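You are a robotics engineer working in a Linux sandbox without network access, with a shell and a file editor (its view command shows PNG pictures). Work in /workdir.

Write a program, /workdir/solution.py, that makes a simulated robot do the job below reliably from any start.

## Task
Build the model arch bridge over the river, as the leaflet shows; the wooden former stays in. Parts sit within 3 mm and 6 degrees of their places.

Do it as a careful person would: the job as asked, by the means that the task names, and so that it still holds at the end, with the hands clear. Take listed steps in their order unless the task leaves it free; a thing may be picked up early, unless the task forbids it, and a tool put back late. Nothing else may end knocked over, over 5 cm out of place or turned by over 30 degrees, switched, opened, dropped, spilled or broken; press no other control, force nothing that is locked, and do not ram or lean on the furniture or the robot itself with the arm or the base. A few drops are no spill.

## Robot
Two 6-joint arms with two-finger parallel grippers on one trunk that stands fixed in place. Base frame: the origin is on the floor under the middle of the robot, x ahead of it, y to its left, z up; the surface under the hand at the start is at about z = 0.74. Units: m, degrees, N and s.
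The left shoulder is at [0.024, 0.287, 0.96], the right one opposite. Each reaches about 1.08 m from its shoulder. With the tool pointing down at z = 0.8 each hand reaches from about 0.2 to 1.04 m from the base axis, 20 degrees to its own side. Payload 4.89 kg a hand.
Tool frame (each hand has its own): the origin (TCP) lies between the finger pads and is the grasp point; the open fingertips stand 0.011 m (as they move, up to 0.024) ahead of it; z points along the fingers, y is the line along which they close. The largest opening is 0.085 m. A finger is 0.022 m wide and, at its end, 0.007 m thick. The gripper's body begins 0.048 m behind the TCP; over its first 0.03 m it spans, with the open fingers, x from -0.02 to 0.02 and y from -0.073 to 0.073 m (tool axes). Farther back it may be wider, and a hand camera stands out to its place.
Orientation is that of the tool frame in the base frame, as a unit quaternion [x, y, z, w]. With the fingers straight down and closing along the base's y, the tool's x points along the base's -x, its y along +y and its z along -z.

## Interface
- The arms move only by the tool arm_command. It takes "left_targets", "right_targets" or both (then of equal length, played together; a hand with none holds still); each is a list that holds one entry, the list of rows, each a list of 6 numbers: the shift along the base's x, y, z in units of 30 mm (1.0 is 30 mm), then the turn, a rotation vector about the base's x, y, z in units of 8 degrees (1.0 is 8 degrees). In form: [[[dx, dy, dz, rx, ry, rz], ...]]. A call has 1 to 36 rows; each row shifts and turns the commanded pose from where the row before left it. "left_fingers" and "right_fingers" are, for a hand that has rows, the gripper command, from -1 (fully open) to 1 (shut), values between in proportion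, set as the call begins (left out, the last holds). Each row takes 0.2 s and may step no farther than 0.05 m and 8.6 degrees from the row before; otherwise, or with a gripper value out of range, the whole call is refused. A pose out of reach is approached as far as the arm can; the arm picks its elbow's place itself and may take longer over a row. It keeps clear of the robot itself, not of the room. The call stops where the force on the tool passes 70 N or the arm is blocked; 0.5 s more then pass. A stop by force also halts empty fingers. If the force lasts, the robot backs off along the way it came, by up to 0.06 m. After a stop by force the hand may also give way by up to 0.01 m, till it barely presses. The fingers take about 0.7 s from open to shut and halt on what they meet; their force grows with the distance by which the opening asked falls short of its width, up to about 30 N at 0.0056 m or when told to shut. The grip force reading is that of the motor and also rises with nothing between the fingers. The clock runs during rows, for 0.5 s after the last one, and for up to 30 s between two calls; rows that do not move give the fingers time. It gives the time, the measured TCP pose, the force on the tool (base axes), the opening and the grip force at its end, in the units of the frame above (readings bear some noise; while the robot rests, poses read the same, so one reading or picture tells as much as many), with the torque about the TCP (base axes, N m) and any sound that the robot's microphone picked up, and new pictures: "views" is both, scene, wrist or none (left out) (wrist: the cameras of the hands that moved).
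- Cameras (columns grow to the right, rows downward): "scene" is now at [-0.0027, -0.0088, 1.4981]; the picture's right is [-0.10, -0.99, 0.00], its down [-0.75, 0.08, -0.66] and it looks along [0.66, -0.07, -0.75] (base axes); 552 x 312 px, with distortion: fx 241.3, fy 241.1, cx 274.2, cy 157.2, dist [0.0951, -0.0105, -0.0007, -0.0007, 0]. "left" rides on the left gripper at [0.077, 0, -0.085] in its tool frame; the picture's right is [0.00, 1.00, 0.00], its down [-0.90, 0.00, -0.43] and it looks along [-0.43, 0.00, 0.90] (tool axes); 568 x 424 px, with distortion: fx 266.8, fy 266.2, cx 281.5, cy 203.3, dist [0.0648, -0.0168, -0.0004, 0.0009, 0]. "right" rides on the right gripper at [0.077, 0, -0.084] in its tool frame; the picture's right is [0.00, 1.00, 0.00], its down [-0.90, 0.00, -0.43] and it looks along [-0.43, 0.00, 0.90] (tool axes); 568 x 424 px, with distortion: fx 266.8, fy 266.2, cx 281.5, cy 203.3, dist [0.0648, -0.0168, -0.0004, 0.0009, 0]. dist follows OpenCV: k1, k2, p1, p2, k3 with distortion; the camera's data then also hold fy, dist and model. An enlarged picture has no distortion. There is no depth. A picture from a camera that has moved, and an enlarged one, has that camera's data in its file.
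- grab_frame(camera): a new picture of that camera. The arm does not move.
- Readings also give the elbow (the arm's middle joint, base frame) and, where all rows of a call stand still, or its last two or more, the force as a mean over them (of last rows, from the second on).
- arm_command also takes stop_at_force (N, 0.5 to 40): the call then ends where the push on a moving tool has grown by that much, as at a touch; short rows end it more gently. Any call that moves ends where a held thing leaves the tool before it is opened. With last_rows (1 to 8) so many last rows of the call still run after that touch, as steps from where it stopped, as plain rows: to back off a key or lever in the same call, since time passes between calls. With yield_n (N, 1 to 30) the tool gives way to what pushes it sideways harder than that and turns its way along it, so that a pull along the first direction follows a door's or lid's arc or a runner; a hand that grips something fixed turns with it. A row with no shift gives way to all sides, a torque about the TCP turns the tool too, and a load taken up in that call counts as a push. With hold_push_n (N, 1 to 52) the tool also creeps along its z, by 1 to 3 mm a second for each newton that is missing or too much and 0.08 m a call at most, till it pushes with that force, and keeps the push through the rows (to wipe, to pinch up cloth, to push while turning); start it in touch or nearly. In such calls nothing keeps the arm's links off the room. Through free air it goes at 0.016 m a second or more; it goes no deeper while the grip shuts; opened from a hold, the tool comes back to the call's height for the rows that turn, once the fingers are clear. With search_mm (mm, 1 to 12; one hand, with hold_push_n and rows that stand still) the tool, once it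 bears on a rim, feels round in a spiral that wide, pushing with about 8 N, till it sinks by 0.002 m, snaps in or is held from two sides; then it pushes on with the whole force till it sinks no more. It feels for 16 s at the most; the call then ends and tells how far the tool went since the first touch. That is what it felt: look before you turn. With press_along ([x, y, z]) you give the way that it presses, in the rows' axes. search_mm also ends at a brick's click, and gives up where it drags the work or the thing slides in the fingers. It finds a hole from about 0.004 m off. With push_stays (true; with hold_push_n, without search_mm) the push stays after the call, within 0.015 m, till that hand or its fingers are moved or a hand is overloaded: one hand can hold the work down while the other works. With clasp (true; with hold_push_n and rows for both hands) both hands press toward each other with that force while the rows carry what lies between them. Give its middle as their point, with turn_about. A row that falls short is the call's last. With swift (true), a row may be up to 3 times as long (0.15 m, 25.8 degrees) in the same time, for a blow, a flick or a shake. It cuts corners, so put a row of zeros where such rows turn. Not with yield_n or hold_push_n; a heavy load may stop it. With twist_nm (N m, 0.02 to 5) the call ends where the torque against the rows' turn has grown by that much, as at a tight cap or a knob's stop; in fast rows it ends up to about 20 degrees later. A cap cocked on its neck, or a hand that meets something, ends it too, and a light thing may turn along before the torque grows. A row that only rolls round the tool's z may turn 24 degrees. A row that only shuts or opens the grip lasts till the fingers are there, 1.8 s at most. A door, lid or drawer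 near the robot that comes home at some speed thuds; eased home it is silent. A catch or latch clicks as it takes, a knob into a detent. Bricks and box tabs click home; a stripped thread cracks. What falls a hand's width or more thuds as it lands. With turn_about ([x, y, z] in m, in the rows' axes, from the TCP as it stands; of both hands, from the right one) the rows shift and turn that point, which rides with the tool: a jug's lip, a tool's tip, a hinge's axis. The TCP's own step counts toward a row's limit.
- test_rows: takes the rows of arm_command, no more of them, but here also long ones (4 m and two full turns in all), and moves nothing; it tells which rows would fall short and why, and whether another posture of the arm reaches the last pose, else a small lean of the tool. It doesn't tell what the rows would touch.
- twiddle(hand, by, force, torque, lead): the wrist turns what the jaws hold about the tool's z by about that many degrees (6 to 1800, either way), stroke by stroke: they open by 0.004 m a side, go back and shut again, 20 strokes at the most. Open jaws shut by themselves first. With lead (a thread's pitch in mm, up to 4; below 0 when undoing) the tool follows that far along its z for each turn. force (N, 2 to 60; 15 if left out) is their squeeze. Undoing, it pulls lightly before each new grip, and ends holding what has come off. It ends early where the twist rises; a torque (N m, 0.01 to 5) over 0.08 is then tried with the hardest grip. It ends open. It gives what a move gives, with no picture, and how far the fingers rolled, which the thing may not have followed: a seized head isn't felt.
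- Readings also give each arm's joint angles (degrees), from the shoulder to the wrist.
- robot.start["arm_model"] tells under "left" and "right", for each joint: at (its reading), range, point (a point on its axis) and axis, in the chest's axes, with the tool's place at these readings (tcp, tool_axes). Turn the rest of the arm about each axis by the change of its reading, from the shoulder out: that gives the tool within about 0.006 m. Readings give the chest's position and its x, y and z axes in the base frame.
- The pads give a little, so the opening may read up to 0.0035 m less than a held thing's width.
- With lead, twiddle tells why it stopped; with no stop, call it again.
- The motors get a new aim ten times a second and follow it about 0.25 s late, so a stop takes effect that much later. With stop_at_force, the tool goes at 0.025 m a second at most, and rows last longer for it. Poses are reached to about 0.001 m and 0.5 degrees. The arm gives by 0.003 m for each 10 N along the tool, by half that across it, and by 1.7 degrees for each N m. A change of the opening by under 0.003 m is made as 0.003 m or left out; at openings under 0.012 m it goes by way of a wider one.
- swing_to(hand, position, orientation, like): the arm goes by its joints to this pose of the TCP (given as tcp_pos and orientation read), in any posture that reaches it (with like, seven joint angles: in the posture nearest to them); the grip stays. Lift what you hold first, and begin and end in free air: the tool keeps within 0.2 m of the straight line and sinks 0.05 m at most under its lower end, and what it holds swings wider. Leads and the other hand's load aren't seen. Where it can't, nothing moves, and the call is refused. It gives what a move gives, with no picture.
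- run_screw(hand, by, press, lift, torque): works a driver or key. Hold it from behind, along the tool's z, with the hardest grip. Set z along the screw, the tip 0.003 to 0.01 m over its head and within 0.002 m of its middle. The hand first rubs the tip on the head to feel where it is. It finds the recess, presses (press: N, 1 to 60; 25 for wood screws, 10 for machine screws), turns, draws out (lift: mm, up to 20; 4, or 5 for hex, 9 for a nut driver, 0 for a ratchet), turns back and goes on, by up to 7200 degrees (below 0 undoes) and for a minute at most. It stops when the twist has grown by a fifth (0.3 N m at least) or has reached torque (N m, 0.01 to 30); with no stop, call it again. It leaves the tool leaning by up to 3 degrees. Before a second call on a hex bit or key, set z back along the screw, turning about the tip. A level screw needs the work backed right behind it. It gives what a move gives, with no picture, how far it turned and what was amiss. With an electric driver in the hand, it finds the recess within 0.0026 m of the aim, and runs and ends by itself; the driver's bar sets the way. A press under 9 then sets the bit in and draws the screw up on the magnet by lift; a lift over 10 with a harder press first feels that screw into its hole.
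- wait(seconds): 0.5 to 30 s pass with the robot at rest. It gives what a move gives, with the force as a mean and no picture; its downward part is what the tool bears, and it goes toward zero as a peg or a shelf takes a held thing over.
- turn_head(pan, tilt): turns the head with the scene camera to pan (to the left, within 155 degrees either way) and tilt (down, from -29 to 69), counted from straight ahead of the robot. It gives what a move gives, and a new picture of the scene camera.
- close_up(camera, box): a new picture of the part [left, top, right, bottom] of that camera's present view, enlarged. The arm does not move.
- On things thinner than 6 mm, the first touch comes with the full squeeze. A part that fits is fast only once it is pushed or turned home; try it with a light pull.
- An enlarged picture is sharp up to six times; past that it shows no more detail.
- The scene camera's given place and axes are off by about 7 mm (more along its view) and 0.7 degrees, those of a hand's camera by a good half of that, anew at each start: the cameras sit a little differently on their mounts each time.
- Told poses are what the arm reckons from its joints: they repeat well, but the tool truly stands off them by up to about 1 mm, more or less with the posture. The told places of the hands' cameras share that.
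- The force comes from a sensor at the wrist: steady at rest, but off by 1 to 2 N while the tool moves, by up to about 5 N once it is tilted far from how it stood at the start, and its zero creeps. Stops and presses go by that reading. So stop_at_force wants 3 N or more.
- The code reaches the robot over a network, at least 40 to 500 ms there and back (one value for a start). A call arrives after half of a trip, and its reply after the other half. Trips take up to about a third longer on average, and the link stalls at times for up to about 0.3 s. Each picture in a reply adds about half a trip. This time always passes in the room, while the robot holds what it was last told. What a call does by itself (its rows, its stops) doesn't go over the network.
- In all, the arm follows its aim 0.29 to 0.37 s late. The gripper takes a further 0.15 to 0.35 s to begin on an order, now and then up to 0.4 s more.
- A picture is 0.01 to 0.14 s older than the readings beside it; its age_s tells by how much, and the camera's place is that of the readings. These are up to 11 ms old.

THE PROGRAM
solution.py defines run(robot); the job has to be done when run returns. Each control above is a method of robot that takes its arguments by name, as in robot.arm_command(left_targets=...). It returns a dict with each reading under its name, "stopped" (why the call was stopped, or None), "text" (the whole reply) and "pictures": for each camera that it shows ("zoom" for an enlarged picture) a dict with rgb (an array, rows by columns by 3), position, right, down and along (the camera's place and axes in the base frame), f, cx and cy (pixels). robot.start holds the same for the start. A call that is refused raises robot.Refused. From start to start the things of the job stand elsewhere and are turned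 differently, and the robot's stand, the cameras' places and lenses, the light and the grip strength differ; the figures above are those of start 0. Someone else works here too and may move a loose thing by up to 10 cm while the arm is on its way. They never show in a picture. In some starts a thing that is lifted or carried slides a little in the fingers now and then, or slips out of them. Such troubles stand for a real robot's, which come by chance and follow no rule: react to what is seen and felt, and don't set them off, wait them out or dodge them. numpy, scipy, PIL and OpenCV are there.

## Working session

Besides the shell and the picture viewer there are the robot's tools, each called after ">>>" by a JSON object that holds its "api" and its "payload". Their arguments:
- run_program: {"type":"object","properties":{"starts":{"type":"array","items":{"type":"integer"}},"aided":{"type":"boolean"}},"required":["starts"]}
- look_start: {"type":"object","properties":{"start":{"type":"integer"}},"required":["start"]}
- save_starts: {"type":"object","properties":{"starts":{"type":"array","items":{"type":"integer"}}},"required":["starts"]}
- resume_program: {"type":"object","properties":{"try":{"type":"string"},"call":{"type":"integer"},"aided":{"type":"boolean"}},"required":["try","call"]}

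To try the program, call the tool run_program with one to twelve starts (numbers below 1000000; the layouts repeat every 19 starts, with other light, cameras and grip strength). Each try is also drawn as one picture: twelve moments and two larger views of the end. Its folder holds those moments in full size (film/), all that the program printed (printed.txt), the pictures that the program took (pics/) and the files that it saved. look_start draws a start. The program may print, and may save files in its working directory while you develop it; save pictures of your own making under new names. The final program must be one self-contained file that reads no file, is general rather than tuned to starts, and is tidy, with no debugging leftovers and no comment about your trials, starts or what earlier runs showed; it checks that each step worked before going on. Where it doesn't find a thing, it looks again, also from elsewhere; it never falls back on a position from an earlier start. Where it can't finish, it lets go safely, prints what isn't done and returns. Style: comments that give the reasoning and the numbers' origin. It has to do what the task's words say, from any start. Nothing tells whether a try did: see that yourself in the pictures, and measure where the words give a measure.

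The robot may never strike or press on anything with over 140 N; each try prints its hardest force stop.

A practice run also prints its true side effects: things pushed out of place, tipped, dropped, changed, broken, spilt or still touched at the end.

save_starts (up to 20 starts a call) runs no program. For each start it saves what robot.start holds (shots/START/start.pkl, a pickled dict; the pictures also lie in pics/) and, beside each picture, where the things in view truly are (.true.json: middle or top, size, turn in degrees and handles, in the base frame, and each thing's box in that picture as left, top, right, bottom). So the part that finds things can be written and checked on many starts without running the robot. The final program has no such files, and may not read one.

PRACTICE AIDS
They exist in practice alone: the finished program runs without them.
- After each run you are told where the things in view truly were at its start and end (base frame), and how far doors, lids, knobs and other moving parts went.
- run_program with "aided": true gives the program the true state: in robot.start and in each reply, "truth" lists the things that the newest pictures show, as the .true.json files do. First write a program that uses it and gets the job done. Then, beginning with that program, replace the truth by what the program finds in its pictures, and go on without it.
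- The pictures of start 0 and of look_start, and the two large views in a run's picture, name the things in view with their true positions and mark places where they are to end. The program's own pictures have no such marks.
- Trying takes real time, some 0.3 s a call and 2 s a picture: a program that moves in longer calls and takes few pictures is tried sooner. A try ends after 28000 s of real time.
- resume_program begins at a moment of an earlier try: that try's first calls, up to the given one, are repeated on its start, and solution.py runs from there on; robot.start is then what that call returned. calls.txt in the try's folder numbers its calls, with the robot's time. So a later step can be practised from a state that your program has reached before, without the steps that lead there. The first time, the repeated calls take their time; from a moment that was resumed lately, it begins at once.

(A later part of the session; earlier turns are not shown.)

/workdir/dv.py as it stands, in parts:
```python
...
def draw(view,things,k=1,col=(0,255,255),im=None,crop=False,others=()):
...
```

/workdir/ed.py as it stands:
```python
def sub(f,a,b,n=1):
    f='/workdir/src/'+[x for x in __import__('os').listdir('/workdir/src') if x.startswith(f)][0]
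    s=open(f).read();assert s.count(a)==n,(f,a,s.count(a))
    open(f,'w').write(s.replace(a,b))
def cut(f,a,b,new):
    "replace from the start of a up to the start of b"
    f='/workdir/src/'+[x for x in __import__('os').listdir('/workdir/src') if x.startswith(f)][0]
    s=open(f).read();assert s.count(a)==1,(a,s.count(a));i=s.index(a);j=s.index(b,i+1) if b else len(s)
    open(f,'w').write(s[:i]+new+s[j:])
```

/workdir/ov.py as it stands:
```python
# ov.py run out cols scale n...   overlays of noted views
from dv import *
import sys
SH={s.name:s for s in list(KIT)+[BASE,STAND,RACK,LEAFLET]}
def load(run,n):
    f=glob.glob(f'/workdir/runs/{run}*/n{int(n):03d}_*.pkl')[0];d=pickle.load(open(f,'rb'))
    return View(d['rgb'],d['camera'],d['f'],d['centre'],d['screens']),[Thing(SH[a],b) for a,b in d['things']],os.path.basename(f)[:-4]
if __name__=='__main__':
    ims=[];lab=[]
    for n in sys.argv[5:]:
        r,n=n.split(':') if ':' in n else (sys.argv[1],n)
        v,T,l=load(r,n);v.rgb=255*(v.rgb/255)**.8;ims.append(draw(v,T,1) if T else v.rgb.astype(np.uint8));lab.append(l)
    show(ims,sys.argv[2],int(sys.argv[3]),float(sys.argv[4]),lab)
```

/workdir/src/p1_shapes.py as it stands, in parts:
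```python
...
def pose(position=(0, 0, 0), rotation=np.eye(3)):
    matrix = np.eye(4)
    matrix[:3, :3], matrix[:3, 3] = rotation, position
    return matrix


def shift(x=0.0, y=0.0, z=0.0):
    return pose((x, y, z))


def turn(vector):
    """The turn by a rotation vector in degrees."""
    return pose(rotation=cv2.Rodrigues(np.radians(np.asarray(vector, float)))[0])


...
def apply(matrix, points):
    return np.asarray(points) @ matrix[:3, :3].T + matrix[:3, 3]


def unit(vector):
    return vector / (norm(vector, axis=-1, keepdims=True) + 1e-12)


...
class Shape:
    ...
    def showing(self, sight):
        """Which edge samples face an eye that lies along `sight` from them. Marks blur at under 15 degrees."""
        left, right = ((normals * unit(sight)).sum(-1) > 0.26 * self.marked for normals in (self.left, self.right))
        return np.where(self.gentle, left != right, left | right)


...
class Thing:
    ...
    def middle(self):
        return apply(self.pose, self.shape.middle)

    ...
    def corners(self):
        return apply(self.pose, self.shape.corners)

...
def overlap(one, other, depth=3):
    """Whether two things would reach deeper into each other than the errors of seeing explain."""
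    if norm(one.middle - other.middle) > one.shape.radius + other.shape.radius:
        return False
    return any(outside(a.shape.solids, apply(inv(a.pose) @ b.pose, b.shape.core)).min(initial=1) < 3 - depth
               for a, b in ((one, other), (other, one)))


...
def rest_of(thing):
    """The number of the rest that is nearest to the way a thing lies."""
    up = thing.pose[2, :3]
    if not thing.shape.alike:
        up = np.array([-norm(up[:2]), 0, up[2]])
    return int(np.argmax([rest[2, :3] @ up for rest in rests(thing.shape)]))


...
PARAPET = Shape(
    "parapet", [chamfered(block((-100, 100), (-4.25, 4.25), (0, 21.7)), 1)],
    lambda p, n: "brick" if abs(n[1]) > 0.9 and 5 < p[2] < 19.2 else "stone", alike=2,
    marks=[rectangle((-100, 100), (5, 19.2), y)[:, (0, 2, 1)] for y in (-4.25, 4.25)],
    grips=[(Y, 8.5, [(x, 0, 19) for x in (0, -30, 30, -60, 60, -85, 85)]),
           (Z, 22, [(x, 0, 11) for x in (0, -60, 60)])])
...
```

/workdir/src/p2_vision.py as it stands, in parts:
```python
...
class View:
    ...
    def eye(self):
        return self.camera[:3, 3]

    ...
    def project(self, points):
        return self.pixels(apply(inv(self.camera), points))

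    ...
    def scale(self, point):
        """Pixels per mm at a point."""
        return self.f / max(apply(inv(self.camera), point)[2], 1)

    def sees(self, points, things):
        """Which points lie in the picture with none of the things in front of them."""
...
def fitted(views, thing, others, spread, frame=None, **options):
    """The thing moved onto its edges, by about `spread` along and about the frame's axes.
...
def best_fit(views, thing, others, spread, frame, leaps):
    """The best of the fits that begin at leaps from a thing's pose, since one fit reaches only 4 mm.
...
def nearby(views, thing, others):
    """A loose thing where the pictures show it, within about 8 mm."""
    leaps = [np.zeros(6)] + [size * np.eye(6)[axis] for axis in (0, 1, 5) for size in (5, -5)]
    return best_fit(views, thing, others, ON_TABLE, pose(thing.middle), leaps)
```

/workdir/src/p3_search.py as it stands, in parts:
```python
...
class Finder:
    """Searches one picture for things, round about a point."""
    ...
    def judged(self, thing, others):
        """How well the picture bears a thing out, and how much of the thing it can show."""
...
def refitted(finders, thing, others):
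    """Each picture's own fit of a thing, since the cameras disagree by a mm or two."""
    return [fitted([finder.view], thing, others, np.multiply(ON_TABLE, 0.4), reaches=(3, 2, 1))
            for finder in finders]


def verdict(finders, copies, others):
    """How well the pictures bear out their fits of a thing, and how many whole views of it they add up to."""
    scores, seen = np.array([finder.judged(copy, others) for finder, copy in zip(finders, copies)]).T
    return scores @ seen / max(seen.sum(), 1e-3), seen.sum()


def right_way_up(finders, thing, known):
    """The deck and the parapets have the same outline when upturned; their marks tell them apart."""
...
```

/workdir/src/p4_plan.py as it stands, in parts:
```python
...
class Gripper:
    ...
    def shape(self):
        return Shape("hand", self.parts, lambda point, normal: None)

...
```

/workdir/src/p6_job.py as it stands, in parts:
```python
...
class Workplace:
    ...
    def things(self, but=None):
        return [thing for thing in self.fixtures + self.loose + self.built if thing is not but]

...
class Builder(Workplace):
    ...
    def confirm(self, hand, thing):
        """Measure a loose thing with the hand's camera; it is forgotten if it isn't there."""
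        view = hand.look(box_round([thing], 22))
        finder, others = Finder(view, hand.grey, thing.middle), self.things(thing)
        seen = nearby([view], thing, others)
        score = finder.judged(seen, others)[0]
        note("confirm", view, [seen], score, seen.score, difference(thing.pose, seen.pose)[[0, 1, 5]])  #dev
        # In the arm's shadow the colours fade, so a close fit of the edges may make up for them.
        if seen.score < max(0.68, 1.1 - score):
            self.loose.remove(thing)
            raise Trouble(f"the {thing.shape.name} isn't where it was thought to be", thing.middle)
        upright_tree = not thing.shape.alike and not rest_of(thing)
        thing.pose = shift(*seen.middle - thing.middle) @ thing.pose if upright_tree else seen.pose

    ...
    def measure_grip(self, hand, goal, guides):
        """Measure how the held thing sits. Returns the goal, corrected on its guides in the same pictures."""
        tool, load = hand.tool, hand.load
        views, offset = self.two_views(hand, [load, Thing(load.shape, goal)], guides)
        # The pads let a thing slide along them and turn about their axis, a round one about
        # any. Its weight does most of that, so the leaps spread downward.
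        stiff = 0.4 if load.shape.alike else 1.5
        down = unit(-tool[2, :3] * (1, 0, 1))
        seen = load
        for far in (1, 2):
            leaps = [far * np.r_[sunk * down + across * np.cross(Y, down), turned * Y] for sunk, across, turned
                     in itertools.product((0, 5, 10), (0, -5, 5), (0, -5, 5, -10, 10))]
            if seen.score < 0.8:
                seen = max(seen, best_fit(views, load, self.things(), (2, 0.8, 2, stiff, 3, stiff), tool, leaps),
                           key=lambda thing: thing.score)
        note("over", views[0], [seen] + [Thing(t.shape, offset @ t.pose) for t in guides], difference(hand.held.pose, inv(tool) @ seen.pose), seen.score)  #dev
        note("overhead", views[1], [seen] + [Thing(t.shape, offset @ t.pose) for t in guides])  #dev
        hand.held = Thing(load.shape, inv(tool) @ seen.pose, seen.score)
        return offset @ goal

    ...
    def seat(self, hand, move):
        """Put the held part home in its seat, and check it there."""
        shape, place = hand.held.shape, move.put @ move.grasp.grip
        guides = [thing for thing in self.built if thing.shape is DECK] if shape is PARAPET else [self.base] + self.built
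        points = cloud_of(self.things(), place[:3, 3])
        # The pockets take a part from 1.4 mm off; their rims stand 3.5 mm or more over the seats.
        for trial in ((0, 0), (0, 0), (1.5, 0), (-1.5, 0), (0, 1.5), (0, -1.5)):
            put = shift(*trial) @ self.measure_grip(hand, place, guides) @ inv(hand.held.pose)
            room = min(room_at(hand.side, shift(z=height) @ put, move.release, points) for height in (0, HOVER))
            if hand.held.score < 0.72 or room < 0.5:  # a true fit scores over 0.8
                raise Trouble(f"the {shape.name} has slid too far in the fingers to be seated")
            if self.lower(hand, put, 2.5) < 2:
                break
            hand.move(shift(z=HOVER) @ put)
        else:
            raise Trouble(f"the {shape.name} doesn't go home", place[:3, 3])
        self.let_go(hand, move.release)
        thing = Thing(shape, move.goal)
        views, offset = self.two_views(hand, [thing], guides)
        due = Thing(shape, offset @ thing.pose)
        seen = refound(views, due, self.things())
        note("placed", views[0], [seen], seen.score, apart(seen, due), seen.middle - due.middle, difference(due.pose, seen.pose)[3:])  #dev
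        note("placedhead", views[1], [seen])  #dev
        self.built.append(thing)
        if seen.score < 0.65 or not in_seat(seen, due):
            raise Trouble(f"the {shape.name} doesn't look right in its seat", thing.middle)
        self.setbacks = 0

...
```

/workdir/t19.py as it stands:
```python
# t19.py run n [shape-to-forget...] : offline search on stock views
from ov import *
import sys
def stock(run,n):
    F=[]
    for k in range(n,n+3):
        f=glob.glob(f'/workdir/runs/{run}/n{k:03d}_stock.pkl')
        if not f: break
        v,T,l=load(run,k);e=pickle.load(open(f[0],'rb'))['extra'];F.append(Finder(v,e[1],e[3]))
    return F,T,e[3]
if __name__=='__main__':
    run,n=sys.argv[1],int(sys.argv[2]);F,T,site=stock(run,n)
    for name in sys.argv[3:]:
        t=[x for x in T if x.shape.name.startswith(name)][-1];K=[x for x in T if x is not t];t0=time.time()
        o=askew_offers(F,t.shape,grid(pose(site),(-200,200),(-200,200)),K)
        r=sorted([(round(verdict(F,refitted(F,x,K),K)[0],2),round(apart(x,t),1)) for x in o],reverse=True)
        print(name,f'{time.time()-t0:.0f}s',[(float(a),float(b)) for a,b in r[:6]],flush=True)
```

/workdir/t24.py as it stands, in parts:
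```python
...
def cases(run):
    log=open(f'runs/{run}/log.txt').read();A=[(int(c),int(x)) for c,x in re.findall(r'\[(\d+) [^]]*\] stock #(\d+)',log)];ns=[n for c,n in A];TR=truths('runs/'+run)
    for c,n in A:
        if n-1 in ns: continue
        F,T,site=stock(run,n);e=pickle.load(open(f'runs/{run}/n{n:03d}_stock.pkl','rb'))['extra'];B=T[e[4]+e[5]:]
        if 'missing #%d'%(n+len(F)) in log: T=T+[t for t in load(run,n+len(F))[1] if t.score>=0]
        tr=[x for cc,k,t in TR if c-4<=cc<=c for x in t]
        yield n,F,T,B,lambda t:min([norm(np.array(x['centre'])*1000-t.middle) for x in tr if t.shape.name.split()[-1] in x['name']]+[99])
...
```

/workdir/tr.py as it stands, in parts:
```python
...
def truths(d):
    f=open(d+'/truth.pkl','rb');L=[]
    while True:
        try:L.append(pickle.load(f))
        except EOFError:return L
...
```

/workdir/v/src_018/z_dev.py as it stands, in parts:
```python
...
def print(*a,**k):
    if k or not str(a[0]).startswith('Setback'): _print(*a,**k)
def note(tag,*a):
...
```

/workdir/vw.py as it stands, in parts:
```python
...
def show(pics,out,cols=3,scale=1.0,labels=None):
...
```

View /workdir/v/o.png

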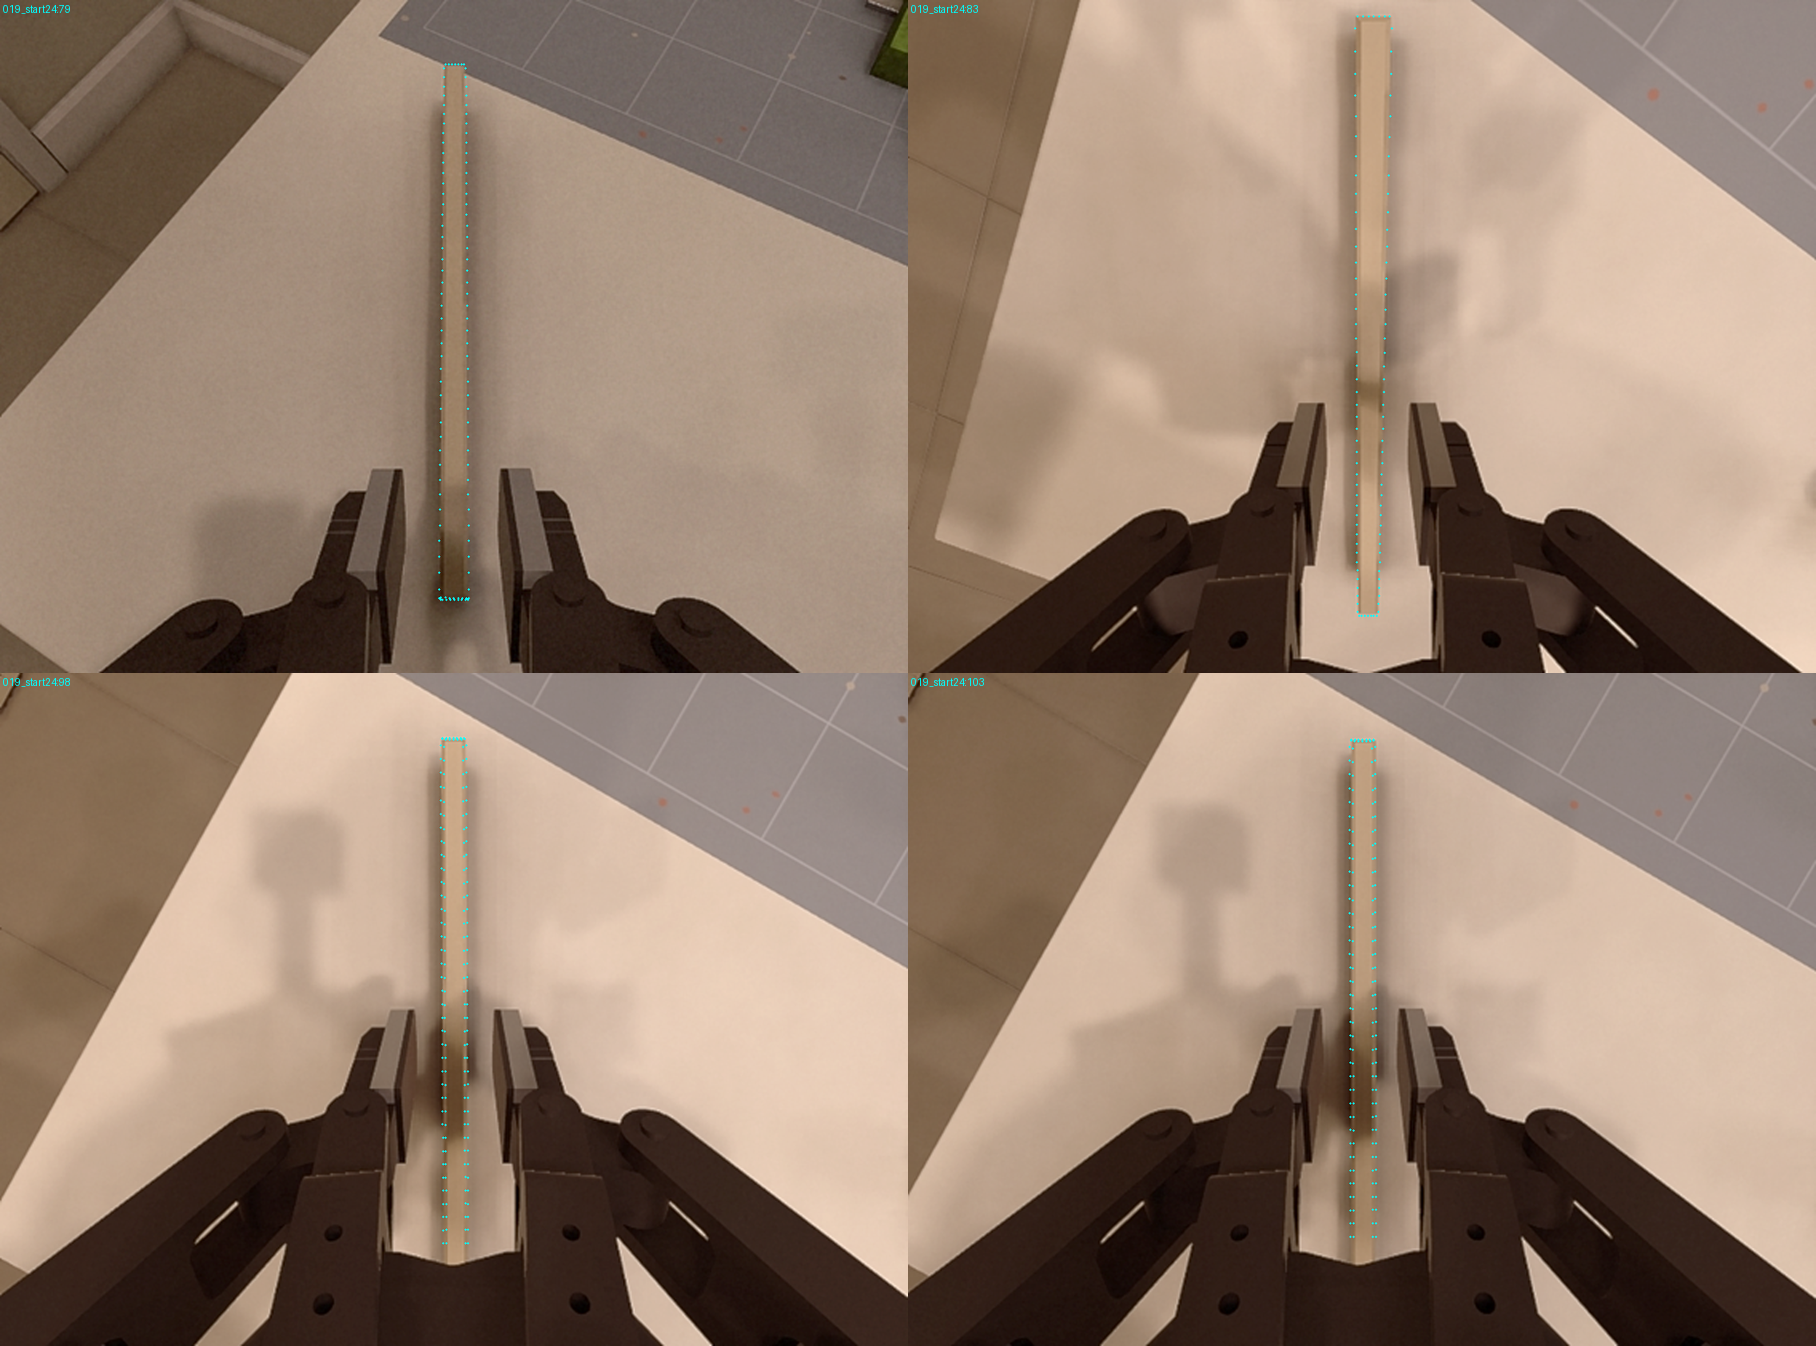

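```bash
cd /workdir && python3 - <<'Q'
from tr import *
last=None
for c,k,t in truths('runs/019_start24'):
    if 235<=c<=440:
        s=[(tuple(int(round(v*1000)) for v in x['centre']),x['tilt']) for x in t if 'parapet' in x['name']]
        if s!=last: print(c,k,s)
        last=s
Q
```

```text
235 70 [((904, 307, 751), 0), ((980, -252, 751), 0)]
243 71 [((904, 306, 751), 2), ((980, -252, 751), 0)]
244 71 [((845, 91, 876), 2), ((980, -252, 751), 0)]
245 71 [((862, 66, 765), 180), ((980, -252, 751), 0)]
268 76 [((863, 66, 766), 174), ((980, -252, 751), 0)]
269 76 [((702, 183, 859), 97), ((980, -252, 751), 0)]
270 76 [((565, 239, 774), 180), ((980, -252, 751), 0)]
273 78 [((565, 239, 768), 180), ((980, -252, 751), 0)]
274 78 [((565, 240, 751), 180), ((980, -252, 751), 0)]
333 93 [((565, 240, 751), 180), ((980, -252, 751), 1)]
334 93 [((565, 240, 751), 180), ((826, 20, 868), 1)]
337 95 [((565, 240, 751), 180), ((826, 20, 860), 1)]
338 95 [((565, 240, 751), 180), ((826, 20, 846), 1)]
340 95 [((565, 240, 751), 180), ((826, 20, 846), 0)]
404 113 [((565, 239, 751), 180), ((826, 20, 846), 0)]
405 113 [((661, 58, 872), 176), ((826, 20, 846), 0)]
406 113 [((785, 33, 864), 175), ((826, 20, 846), 0)]
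409 115 [((639, 179, 877), 177), ((826, 20, 846), 0)]
410 115 [((616, 259, 774), 180), ((826, 20, 846), 0)]
412 115 [((616, 259, 774), 179), ((826, 20, 846), 0)]
413 117 [((606, 259, 768), 178), ((826, 20, 846), 0)]
414 117 [((606, 260, 753), 179), ((826, 20, 846), 0)]
423 119 [((605, 259, 751), 179), ((826, 20, 846), 0)]
424 119 [((785, 20, 867), 180), ((826, 20, 846), 0)]
426 119 [((785, 20, 868), 180), ((826, 20, 846), 0)]
427 121 [((786, 19, 860), 180), ((826, 20, 846), 0)]
428 121 [((786, 20, 846), 180), ((826, 20, 846), 0)]
```

```bash
cd /workdir && ls runs/019_start24 | grep -E "n(09[3-7]|11[3-9]|12[0-3])" | tr '\n' ' '; cat > t28.py <<'Q'
from ov import *
ims=[];lab=[]
for a in sys.argv[3:]:
    run,n=a.split(':');v,T,l=load(run,n);t=T[0]
    x=float(sys.argv[2]);u=v.project(apply(t.pose,[[x,0,11],[-x,0,11]]));u=u[np.argmin(u[:,1])] if 'head' not in l else u[0]
    r=int(18*v.scale(t.middle));x0,y0=max(0,int(u[0])-2*r),max(0,int(u[1])-r)
    im=v.rgb[y0:y0+2*r,x0:x0+4*r];im=(255*(im/255)**.7).astype(np.uint8);ims.append(cv2.resize(im,(600,300),interpolation=cv2.INTER_CUBIC));lab.append(l+' %.1f'%v.scale(t.middle))
show(ims,'v/o.png',int(sys.argv[1]),1,lab)
Q
python3 t28.py 3 85 019_start24:93 019_start24:94 019_start24:95 019_start24:119 019_start24:120 019_start24:121
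```

```text
n093_confirm.pkl n094_over.pkl n095_overhead.pkl n096_placed.pkl n097_placedhead.pkl n113_confirm.pkl n114_over.pkl n115_overhead.pkl n116_over.pkl n117_overhead.pkl n118_confirm.pkl n119_confirm.pkl n120_over.pkl n121_overhead.pkl n122_placed.pkl n123_placedhead.pkl 
```

View /workdir/v/o.png

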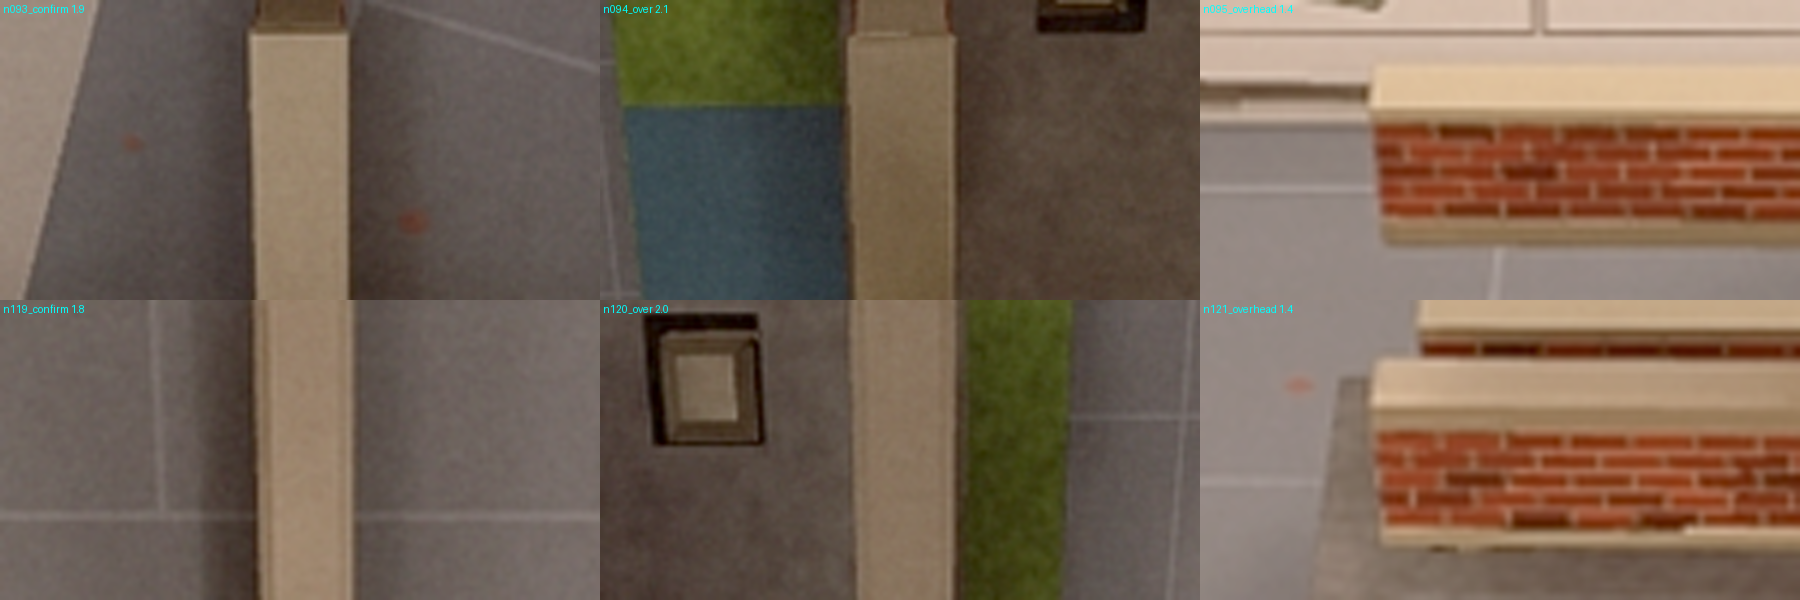

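```bash
cd /workdir && cat > t29.py <<'Q'
from ov import *
import re
def upturned(t): return Thing(t.shape,t.pose@shift(*t.shape.middle)@turn(X*180)@shift(*-t.shape.middle))
for d in sorted(glob.glob('runs/01[5-9]*')):
    run=d[5:]
    for f in sorted(glob.glob(d+'/n*_over.pkl')):
        n=int(os.path.basename(f)[1:4])
        if run=='019_start24' and n>130: continue
        e=pickle.load(open(f,'rb'))
        if e['things'][0][0]!='parapet' or len(e['things'])<2: continue
        v,T,l=load(run,n);h,_,_=load(run,n+1);o=[]
        for t in (T[0],upturned(T[0])):
            leaps=[np.zeros(6)]+[s*np.eye(6)[2] for s in (2,-2)]
            s=best_fit([v,h],t,T[1:],(1,.5,2,.4,1,.4),t.pose,leaps)
            sh=max((fitted([h],Thing(t.shape,shift(z=z)@s.pose),T[1:],(.5,.5,1,.2,.5,.2),reaches=(1.5,1,.7)) for z in (0,-1.5,1.5)),key=lambda t:t.score)
            o+=[s.score,sh.score]
        print(run,n,np.round(o,2),np.round([o[0]-o[2],o[1]-o[3]],2),flush=True)
Q
python3 t29.py
```

```text
015_start12 76 [0.93 0.92 0.63 0.66] [0.3  0.25]
015_start12 85 [0.88 0.87 0.57 0.64] [0.31 0.23]
015_start14 82 [0.9  0.89 0.64 0.66] [0.26 0.23]
015_start14 91 [0.9  0.91 0.69 0.78] [0.21 0.13]
015_start18 71 [0.95 0.96 0.66 0.74] [0.29 0.21]
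015_start18 76 [0.88 0.89 0.63 0.7 ] [0.25 0.19]
015_start2 71 [0.91 0.88 0.64 0.66] [0.26 0.22]
015_start2 76 [0.91 0.89 0.61 0.65] [0.3  0.25]
016_start23 87 [0.91 0.91 0.59 0.62] [0.32 0.29]
016_start23 92 [0.88 0.87 0.62 0.66] [0.26 0.21]
016_start25 108 [0.92 0.92 0.57 0.65] [0.36 0.28]
016_start25 113 [0.93 0.92 0.67 0.72] [0.26 0.2 ]
016_start26 98 [0.93 0.94 0.64 0.72] [0.29 0.22]
016_start26 103 [0.9  0.89 0.59 0.66] [0.3  0.23]
016_start27 108 [0.89 0.88 0.63 0.68] [0.25 0.2 ]
016_start27 113 [0.89 0.88 0.6  0.66] [0.28 0.22]
017_start29 97 [0.91 0.88 0.63 0.63] [0.28 0.25]
017_start29 102 [0.9  0.89 0.61 0.66] [0.29 0.23]
017_start30 130 [0.92 0.9  0.65 0.69] [0.27 0.21]
017_start30 135 [0.9  0.89 0.66 0.71] [0.24 0.18]
017_start32 89 [0.93 0.92 0.62 0.65] [0.32 0.26]
017_start32 94 [0.94 0.94 0.6  0.66] [0.34 0.29]
018_start34 112 [0.89 0.89 0.6  0.66] [0.29 0.23]
018_start34 117 [0.88 0.88 0.6  0.68] [0.28 0.2 ]
019_start24 94 [0.91 0.93 0.68 0.7 ] [0.24 0.22]
019_start24 114 [0.72 0.71 0.76 0.84] [-0.04 -0.13]
019_start24 120 [0.8  0.81 0.81 0.89] [-0.01 -0.08]
019_start34 88 [0.88 0.89 0.56 0.6 ] [0.32 0.29]
019_start34 93 [0.89 0.89 0.66 0.74] [0.23 0.15]
019_start36 91 [0.95 0.95 0.61 0.68] [0.34 0.27]
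019_start36 93 [0.94 0.95 0.62 0.68] [0.33 0.26]
019_start36 98 [0.97 0.97 0.69 0.76] [0.27 0.21]
```

```bash
cd /workdir && cat v/cases.txt | tr '\n' ' '; cat > t30.py <<'Q'
from t19 import *
from tr import truths
def upturned(t): return Thing(t.shape,t.pose@shift(*t.shape.middle)@turn(X*180)@shift(*-t.shape.middle))
def old(F,way,K):
    edges = sum(way.shape.showing(apply(inv(way.pose), finder.view.eye)).sum() for finder in F)
    return (verdict(F, refitted(F, way, K), K)[0] - 0.4) * edges
def new(F,t,K):
    tot=0;W=0;o=[]
    for f in F:
        v=f.view;sight=unit(apply(inv(t.pose),v.eye)-t.shape.middle)
        P=apply(t.pose,t.shape.spots[(t.shape.normals@sight>.3)&(abs(t.shape.normals[:,1])>.9)])
        if not len(P): continue
        w=v.sees(P,K).mean()*abs(sight[1])*v.scale(t.middle)
        if w<.1: continue
        s=[max(fitted([v],Thing(x.shape,x.pose@shift(z=z)),K,(1,1,1,.2,.5,.5),reaches=(1.5,1,.7)).score for z in (0,-1.5,1.5)) for x in (t,upturned(t))]
        o.append(f'{w:.1f}:{s[0]-s[1]:+.2f}');tot+=w*w*(s[0]-s[1]);W+=w*w
    return tot/max(W,1e-3),o
def job(run,n,t,K,F,true):
    t=Thing(t.shape,t.pose);t=t if t.pose[2,2]>0 else upturned(t)
    t=nearby([f.view for f in F],t,K)
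    print(run,n,t.middle.round(),true,'old %.0f'%(old(F,t,K)-old(F,upturned(t),K)),'new %+.2f %s'%new(F,t,K),flush=True)
for n,m in ((72,75),(80,83),(84,83),(89,83),(99,83),(104,83),(109,83)):
    F,T,site=stock('019_start24',n);t=load('019_start24',m)[1][0];job('24',n,t,[x for x in T if not overlap(x,t)],F,'DOWN')
k=0
for c in open('v/cases.txt').read().split():
    run,n=c.split(':');F,T,site=stock(run,int(n))
    for t in T:
        if t.shape is PARAPET and t.middle[2]<760 and rest_of(t)==0 and norm(t.middle-site)<260 and k<30:
            k+=1;job(run,n,t,[x for x in T if x is not t],F,'up')
Q
python3 t30.py
```

```text
015_start12:46 015_start12:89 015_start12:102 015_start14:31 015_start14:96 015_start14:114 015_start18:94 015_start2:92 016_start23:16 016_start23:32 016_start23:57 016_start23:82 016_start23:106 016_start25:26 016_start25:39 016_start25:64 016_start25:74 016_start25:98 016_start25:127 016_start26:26 016_start26:36 016_start26:40 016_start26:49 016_start26:54 016_start26:78 016_start26:117 016_start27:16 016_start27:21 016_start27:31 016_start27:39 016_start27:53 016_start27:82 016_start27:131 017_start28:19 017_start28:28 017_start28:38 017_start28:43 017_start28:63 017_start29:26 017_start29:54 017_start29:63 017_start29:92 017_start29:116 017_start30:19 017_start30:43 017_start30:48 017_start30:57 017_start30:62 017_start30:70 017_start30:80 017_start30:110 017_start30:149 017_start32:41 017_start32:60 017_start32:84 017_start32:108 018_start24:16 018_start24:66 018_start36:21 018_start36:71 018_start36:80 018_start36:87 018_start36:95 018_start36:103 018_start36:131 24 72 [863.  67. 764.] DOWN old 32 new +0.00 []
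24 80 [564. 242. 751.] DOWN old -167 new -0.08 ['0.6:-0.08']
24 84 [565. 240. 751.] DOWN old -61 new +0.00 []
24 89 [565. 240. 751.] DOWN old -94 new -0.11 ['0.6:+0.03', '1.1:-0.15']
24 99 [565. 240. 751.] DOWN old -48 new +0.00 []
24 104 [565. 240. 751.] DOWN old -41 new +0.00 []
24 109 [565. 240. 751.] DOWN old -62 new -0.12 ['0.6:+0.04', '1.1:-0.17']
015_start12 46 [720. 104. 751.] up old 52 new +0.13 ['0.7:+0.13']
015_start14 31 [864. 219. 751.] up old 102 new +0.20 ['0.8:+0.20']
016_start23 16 [ 880. -330.  751.] up old 103 new +0.17 ['0.8:+0.17']
016_start25 26 [741. 372. 751.] up old 113 new +0.17 ['1.0:+0.18', '0.5:+0.15']
016_start25 39 [741. 372. 751.] up old 144 new +0.21 ['0.4:+0.16', '0.4:+0.25']
016_start26 26 [844. 273. 751.] up old 54 new +0.15 ['0.8:+0.15']
016_start27 16 [ 626. -149.  751.] up old 79 new +0.15 ['0.6:+0.15']
016_start27 21 [752. 415. 751.] up old 41 new +0.09 ['0.3:+0.09']
016_start27 53 [752. 415. 751.] up old 63 new +0.08 ['0.9:+0.08']
016_start27 82 [752. 415. 751.] up old 47 new +0.07 ['0.8:+0.07']
017_start28 28 [798. 303. 751.] up old 119 new +0.18 ['0.9:+0.18', '0.4:+0.21']
017_start29 26 [731. 320. 751.] up old 95 new +0.18 ['1.0:+0.18']
017_start30 43 [779. 267. 751.] up old 54 new +0.07 ['0.7:+0.07']
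017_start30 57 [779. 267. 751.] up old 73 new +0.13 ['1.0:+0.13']
017_start32 60 [893. 206. 752.] up old 118 new +0.13 ['0.9:+0.13']
018_start24 66 [ 980. -252.  751.] up old 80 new +0.13 ['0.5:+0.16', '0.5:+0.11']
018_start36 21 [696. 416. 751.] up old 70 new +0.16 ['0.8:+0.17', '0.4:+0.12']
```

```bash
cd /workdir && cat > t29.py <<'Q'
from ov import *
import re
def upturned(t): return Thing(t.shape,t.pose@shift(*t.shape.middle)@turn(X*180)@shift(*-t.shape.middle))
def old(F,way,K):
    edges = sum(way.shape.showing(apply(inv(way.pose), finder.view.eye)).sum() for finder in F)
    return (verdict(F, refitted(F, way, K), K)[0] - 0.4) * edges
for d in sorted(glob.glob('runs/01[5-9]*')):
    run=d[5:];S=sorted(glob.glob(d+'/n*_stock.pkl'))
    if not S: continue
    grey=pickle.load(open(S[-1],'rb'))['extra'][1];o=[]
    for f in sorted(glob.glob(d+'/n*_over.pkl')):
        n=int(os.path.basename(f)[1:4])
        if run=='019_start24' and n>130: continue
        e=pickle.load(open(f,'rb'))
        if e['things'][0][0] not in('parapet','deck') or len(e['things'])<2: continue
        v,T,l=load(run,n);h,_,_=load(run,n+1)
        F=[Finder(h,grey,T[0].middle)]
        o.append(f'{n}{T[0].shape.name[0]} {old(F,T[0],T[1:]):.0f}/{old(F,upturned(T[0]),T[1:]):.0f}')
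    print(run,*o,sep='  ',flush=True)
Q
python3 t29.py
```

```text
015_start12  71d 224/143  76p 163/34  85p 142/17
015_start14  77d 198/134  82p 159/42  91p 152/93
015_start18  66d 197/116  71p 161/44  76p 147/52
015_start2  66d 199/108  71p 151/46  76p 157/57
016_start23  77d 213/134  87p 149/40  92p 152/66
016_start25  103d 242/148  108p 160/33  113p 161/28
016_start26  93d 210/133  98p 163/33  103p 150/33
016_start27  103d 174/98  108p 148/76  113p 149/57
017_start28
017_start29  97p 134/45  102p 142/35
017_start30  125d 219/129  130p 150/35  135p 133/40
017_start32  89p 162/39  94p 170/30
018_start24  118d 131/173
018_start34  74d 136/176  80d 129/167  102d 251/147  112p 145/52  117p 139/63
018_start35
018_start36  126d 222/122
019_start24  67d 202/142  94p 169/47  114p 91/131  120p 118/157
019_start34  78d 183/113  88p 151/46  93p 144/79
019_start35
019_start36  81d 223/123  91p 173/59  93p 168/47  98p 175/63
```

```bash
cd /workdir && python3 - <<'Q'
from ed import *
sub('p6','''        note("over", views[0]''','''        if guides:  # over its seat, the head sees the side of a deck or a parapet well
            seen = right_way_up([Finder(views[1], self.head.grey, seen.middle)], seen, self.things())
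        note("over", views[0]''')
sub('p6','''f"the {shape.name} has slid too far in the fingers to be seated"''','''f"the {shape.name} can't be seated as it sits in the fingers"''')
sub('p6','max(0.68, 1.1 - score)','max(0.6, 1.1 - score)')
Q
cat > t31.py <<'Q'
from t19 import *
ims=[];lab=[]
for n,m in ((84,87),(104,107)):
    F,T,site=stock('019_start24',n);t=load('019_start24',m)[1][0]
    print(t.middle,t.corners[:,2].min(),t.corners[:,2].max(),[np.round(f.judged(c,T),2) for f,c in zip(F,refitted(F,t,T))])
    for f in F:
        v=f.view;v.rgb=255*(v.rgb/255)**.8;ims.append(draw(v,[t],1,others=T));lab.append(str(n))
show(ims,'v/o.png',3,.7,lab)
Q
python3 t31.py
```

```text
[706.35  43.21 885.32] 817.1543012319017 953.3067061543925 [array([0., 0.]), array([0., 0.]), array([0.7, 1. ])]
[700.51  32.16 891.28] 822.0626283162102 960.5752521296099 [array([0., 0.]), array([0., 0.]), array([0.76, 1.  ])]
```

View /workdir/v/o.png

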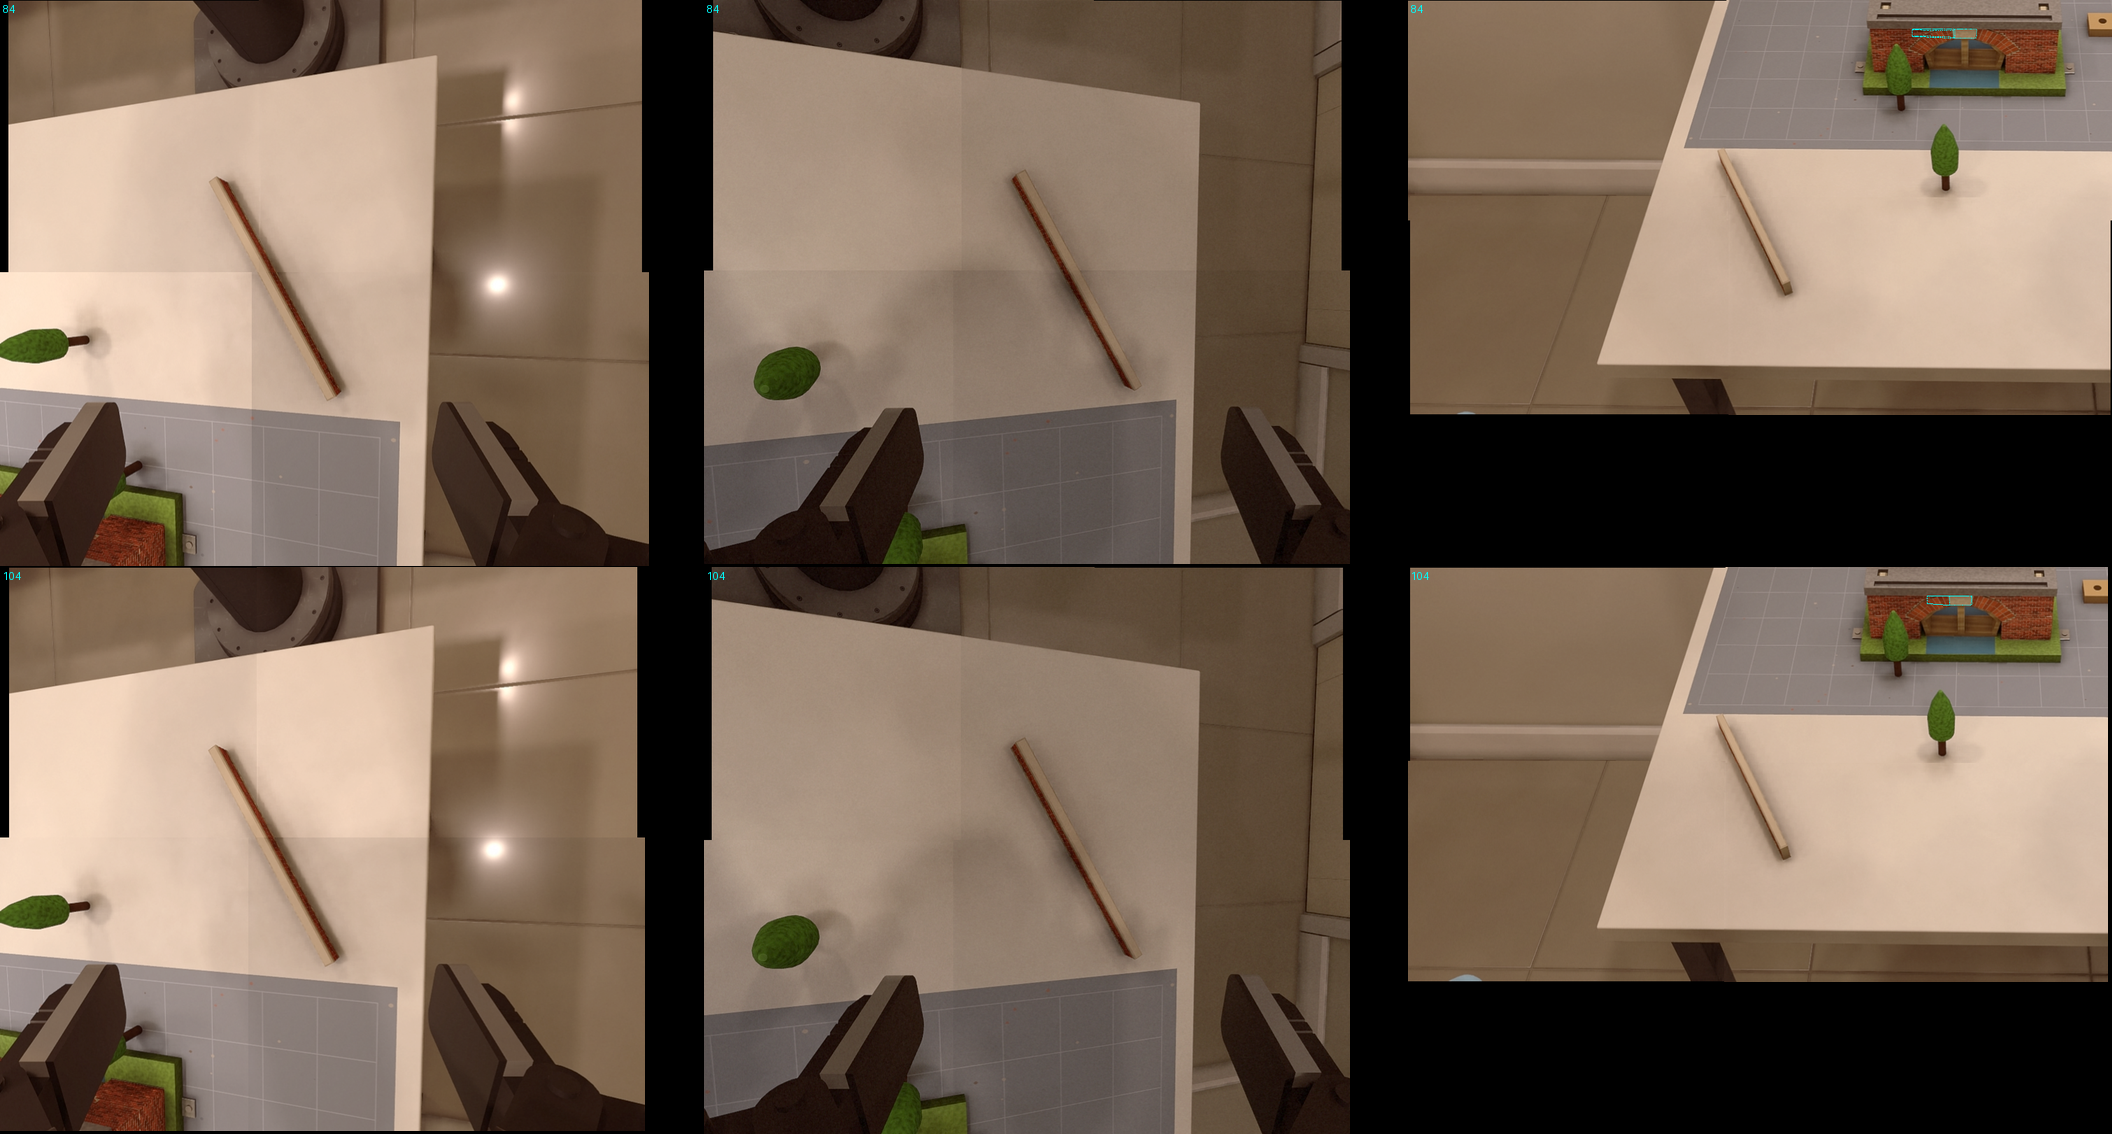

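```bash
cd /workdir && grep -n -B12 -A6 "no free way" runs/019_start35/log.txt | head -60 | cut -c1-200
```

```text
287-[421 1087s 856r] over #120 [-0.07 -0.14  0.05  0.19  0.    0.28] 0.95
288-[421 1087s 856r] overhead #121
289-[423 1095s 863r] seat [ 0.49 -0.31 -0.12  0.08  0.11 -0.01] [-0.5 -0.3  5. ]
290-[428 1100s 868r] guides [-0.02 -0.15  0.17 -0.1  -0.07 -0.21 -0.35] 0.89
291-[428 1100s 870r] placed #122 0.86 0.70 [ 0.55 -0.28  0.11] [-0.33  0.01 -0.  ]
292-[428 1100s 870r] placedhead #123
293-[428 1100s 922r] drag deck left [811.04 -31.1  776.09] [ 0.  0. -1.] [ 37.39 -25.04   0.  ]
294-[432 1149s 944r] confirm #124 0.79 0.99 [-0.29  0.48 -0.04]
295-[434 1154s 947r] press [-0.9  1.1  3.8] [ 0.04 -0.23 -0.15  0.34  0.11  0.  ]
296-[435 1158s 952r] dragged [-1.2  2.1  3.7] [ 36.94 -25.13  -0.15   0.34   0.11   0.  ]
297-[437 1159s 954r] confirm #125 0.43 0.46 [ 4.82  1.67 -0.49]
298-[437 1159s 954r] TROUBLE the deck isn't where it was thought to be
299:[437 1159s 962r] TROUBLE no free way for the left hand
300:[437 1159s 970r] TROUBLE no free way for the left hand
301:[437 1159s 978r] TROUBLE no free way for the left hand
302:[437 1159s 986r] TROUBLE no free way for the left hand
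303:[437 1159s 995r] TROUBLE no free way for the left hand
304:[437 1159s 1009r] TROUBLE no free way for the left hand
305:[437 1159s 1018r] TROUBLE no free way for the left hand
306:[437 1159s 1027r] TROUBLE no free way for the left hand
307:[437 1159s 1035r] TROUBLE no free way for the left hand
308:[437 1159s 1044r] TROUBLE no free way for the left hand
309:[437 1159s 1052r] TROUBLE no free way for the left hand
310-[437 1159s 1052r] end 10
```

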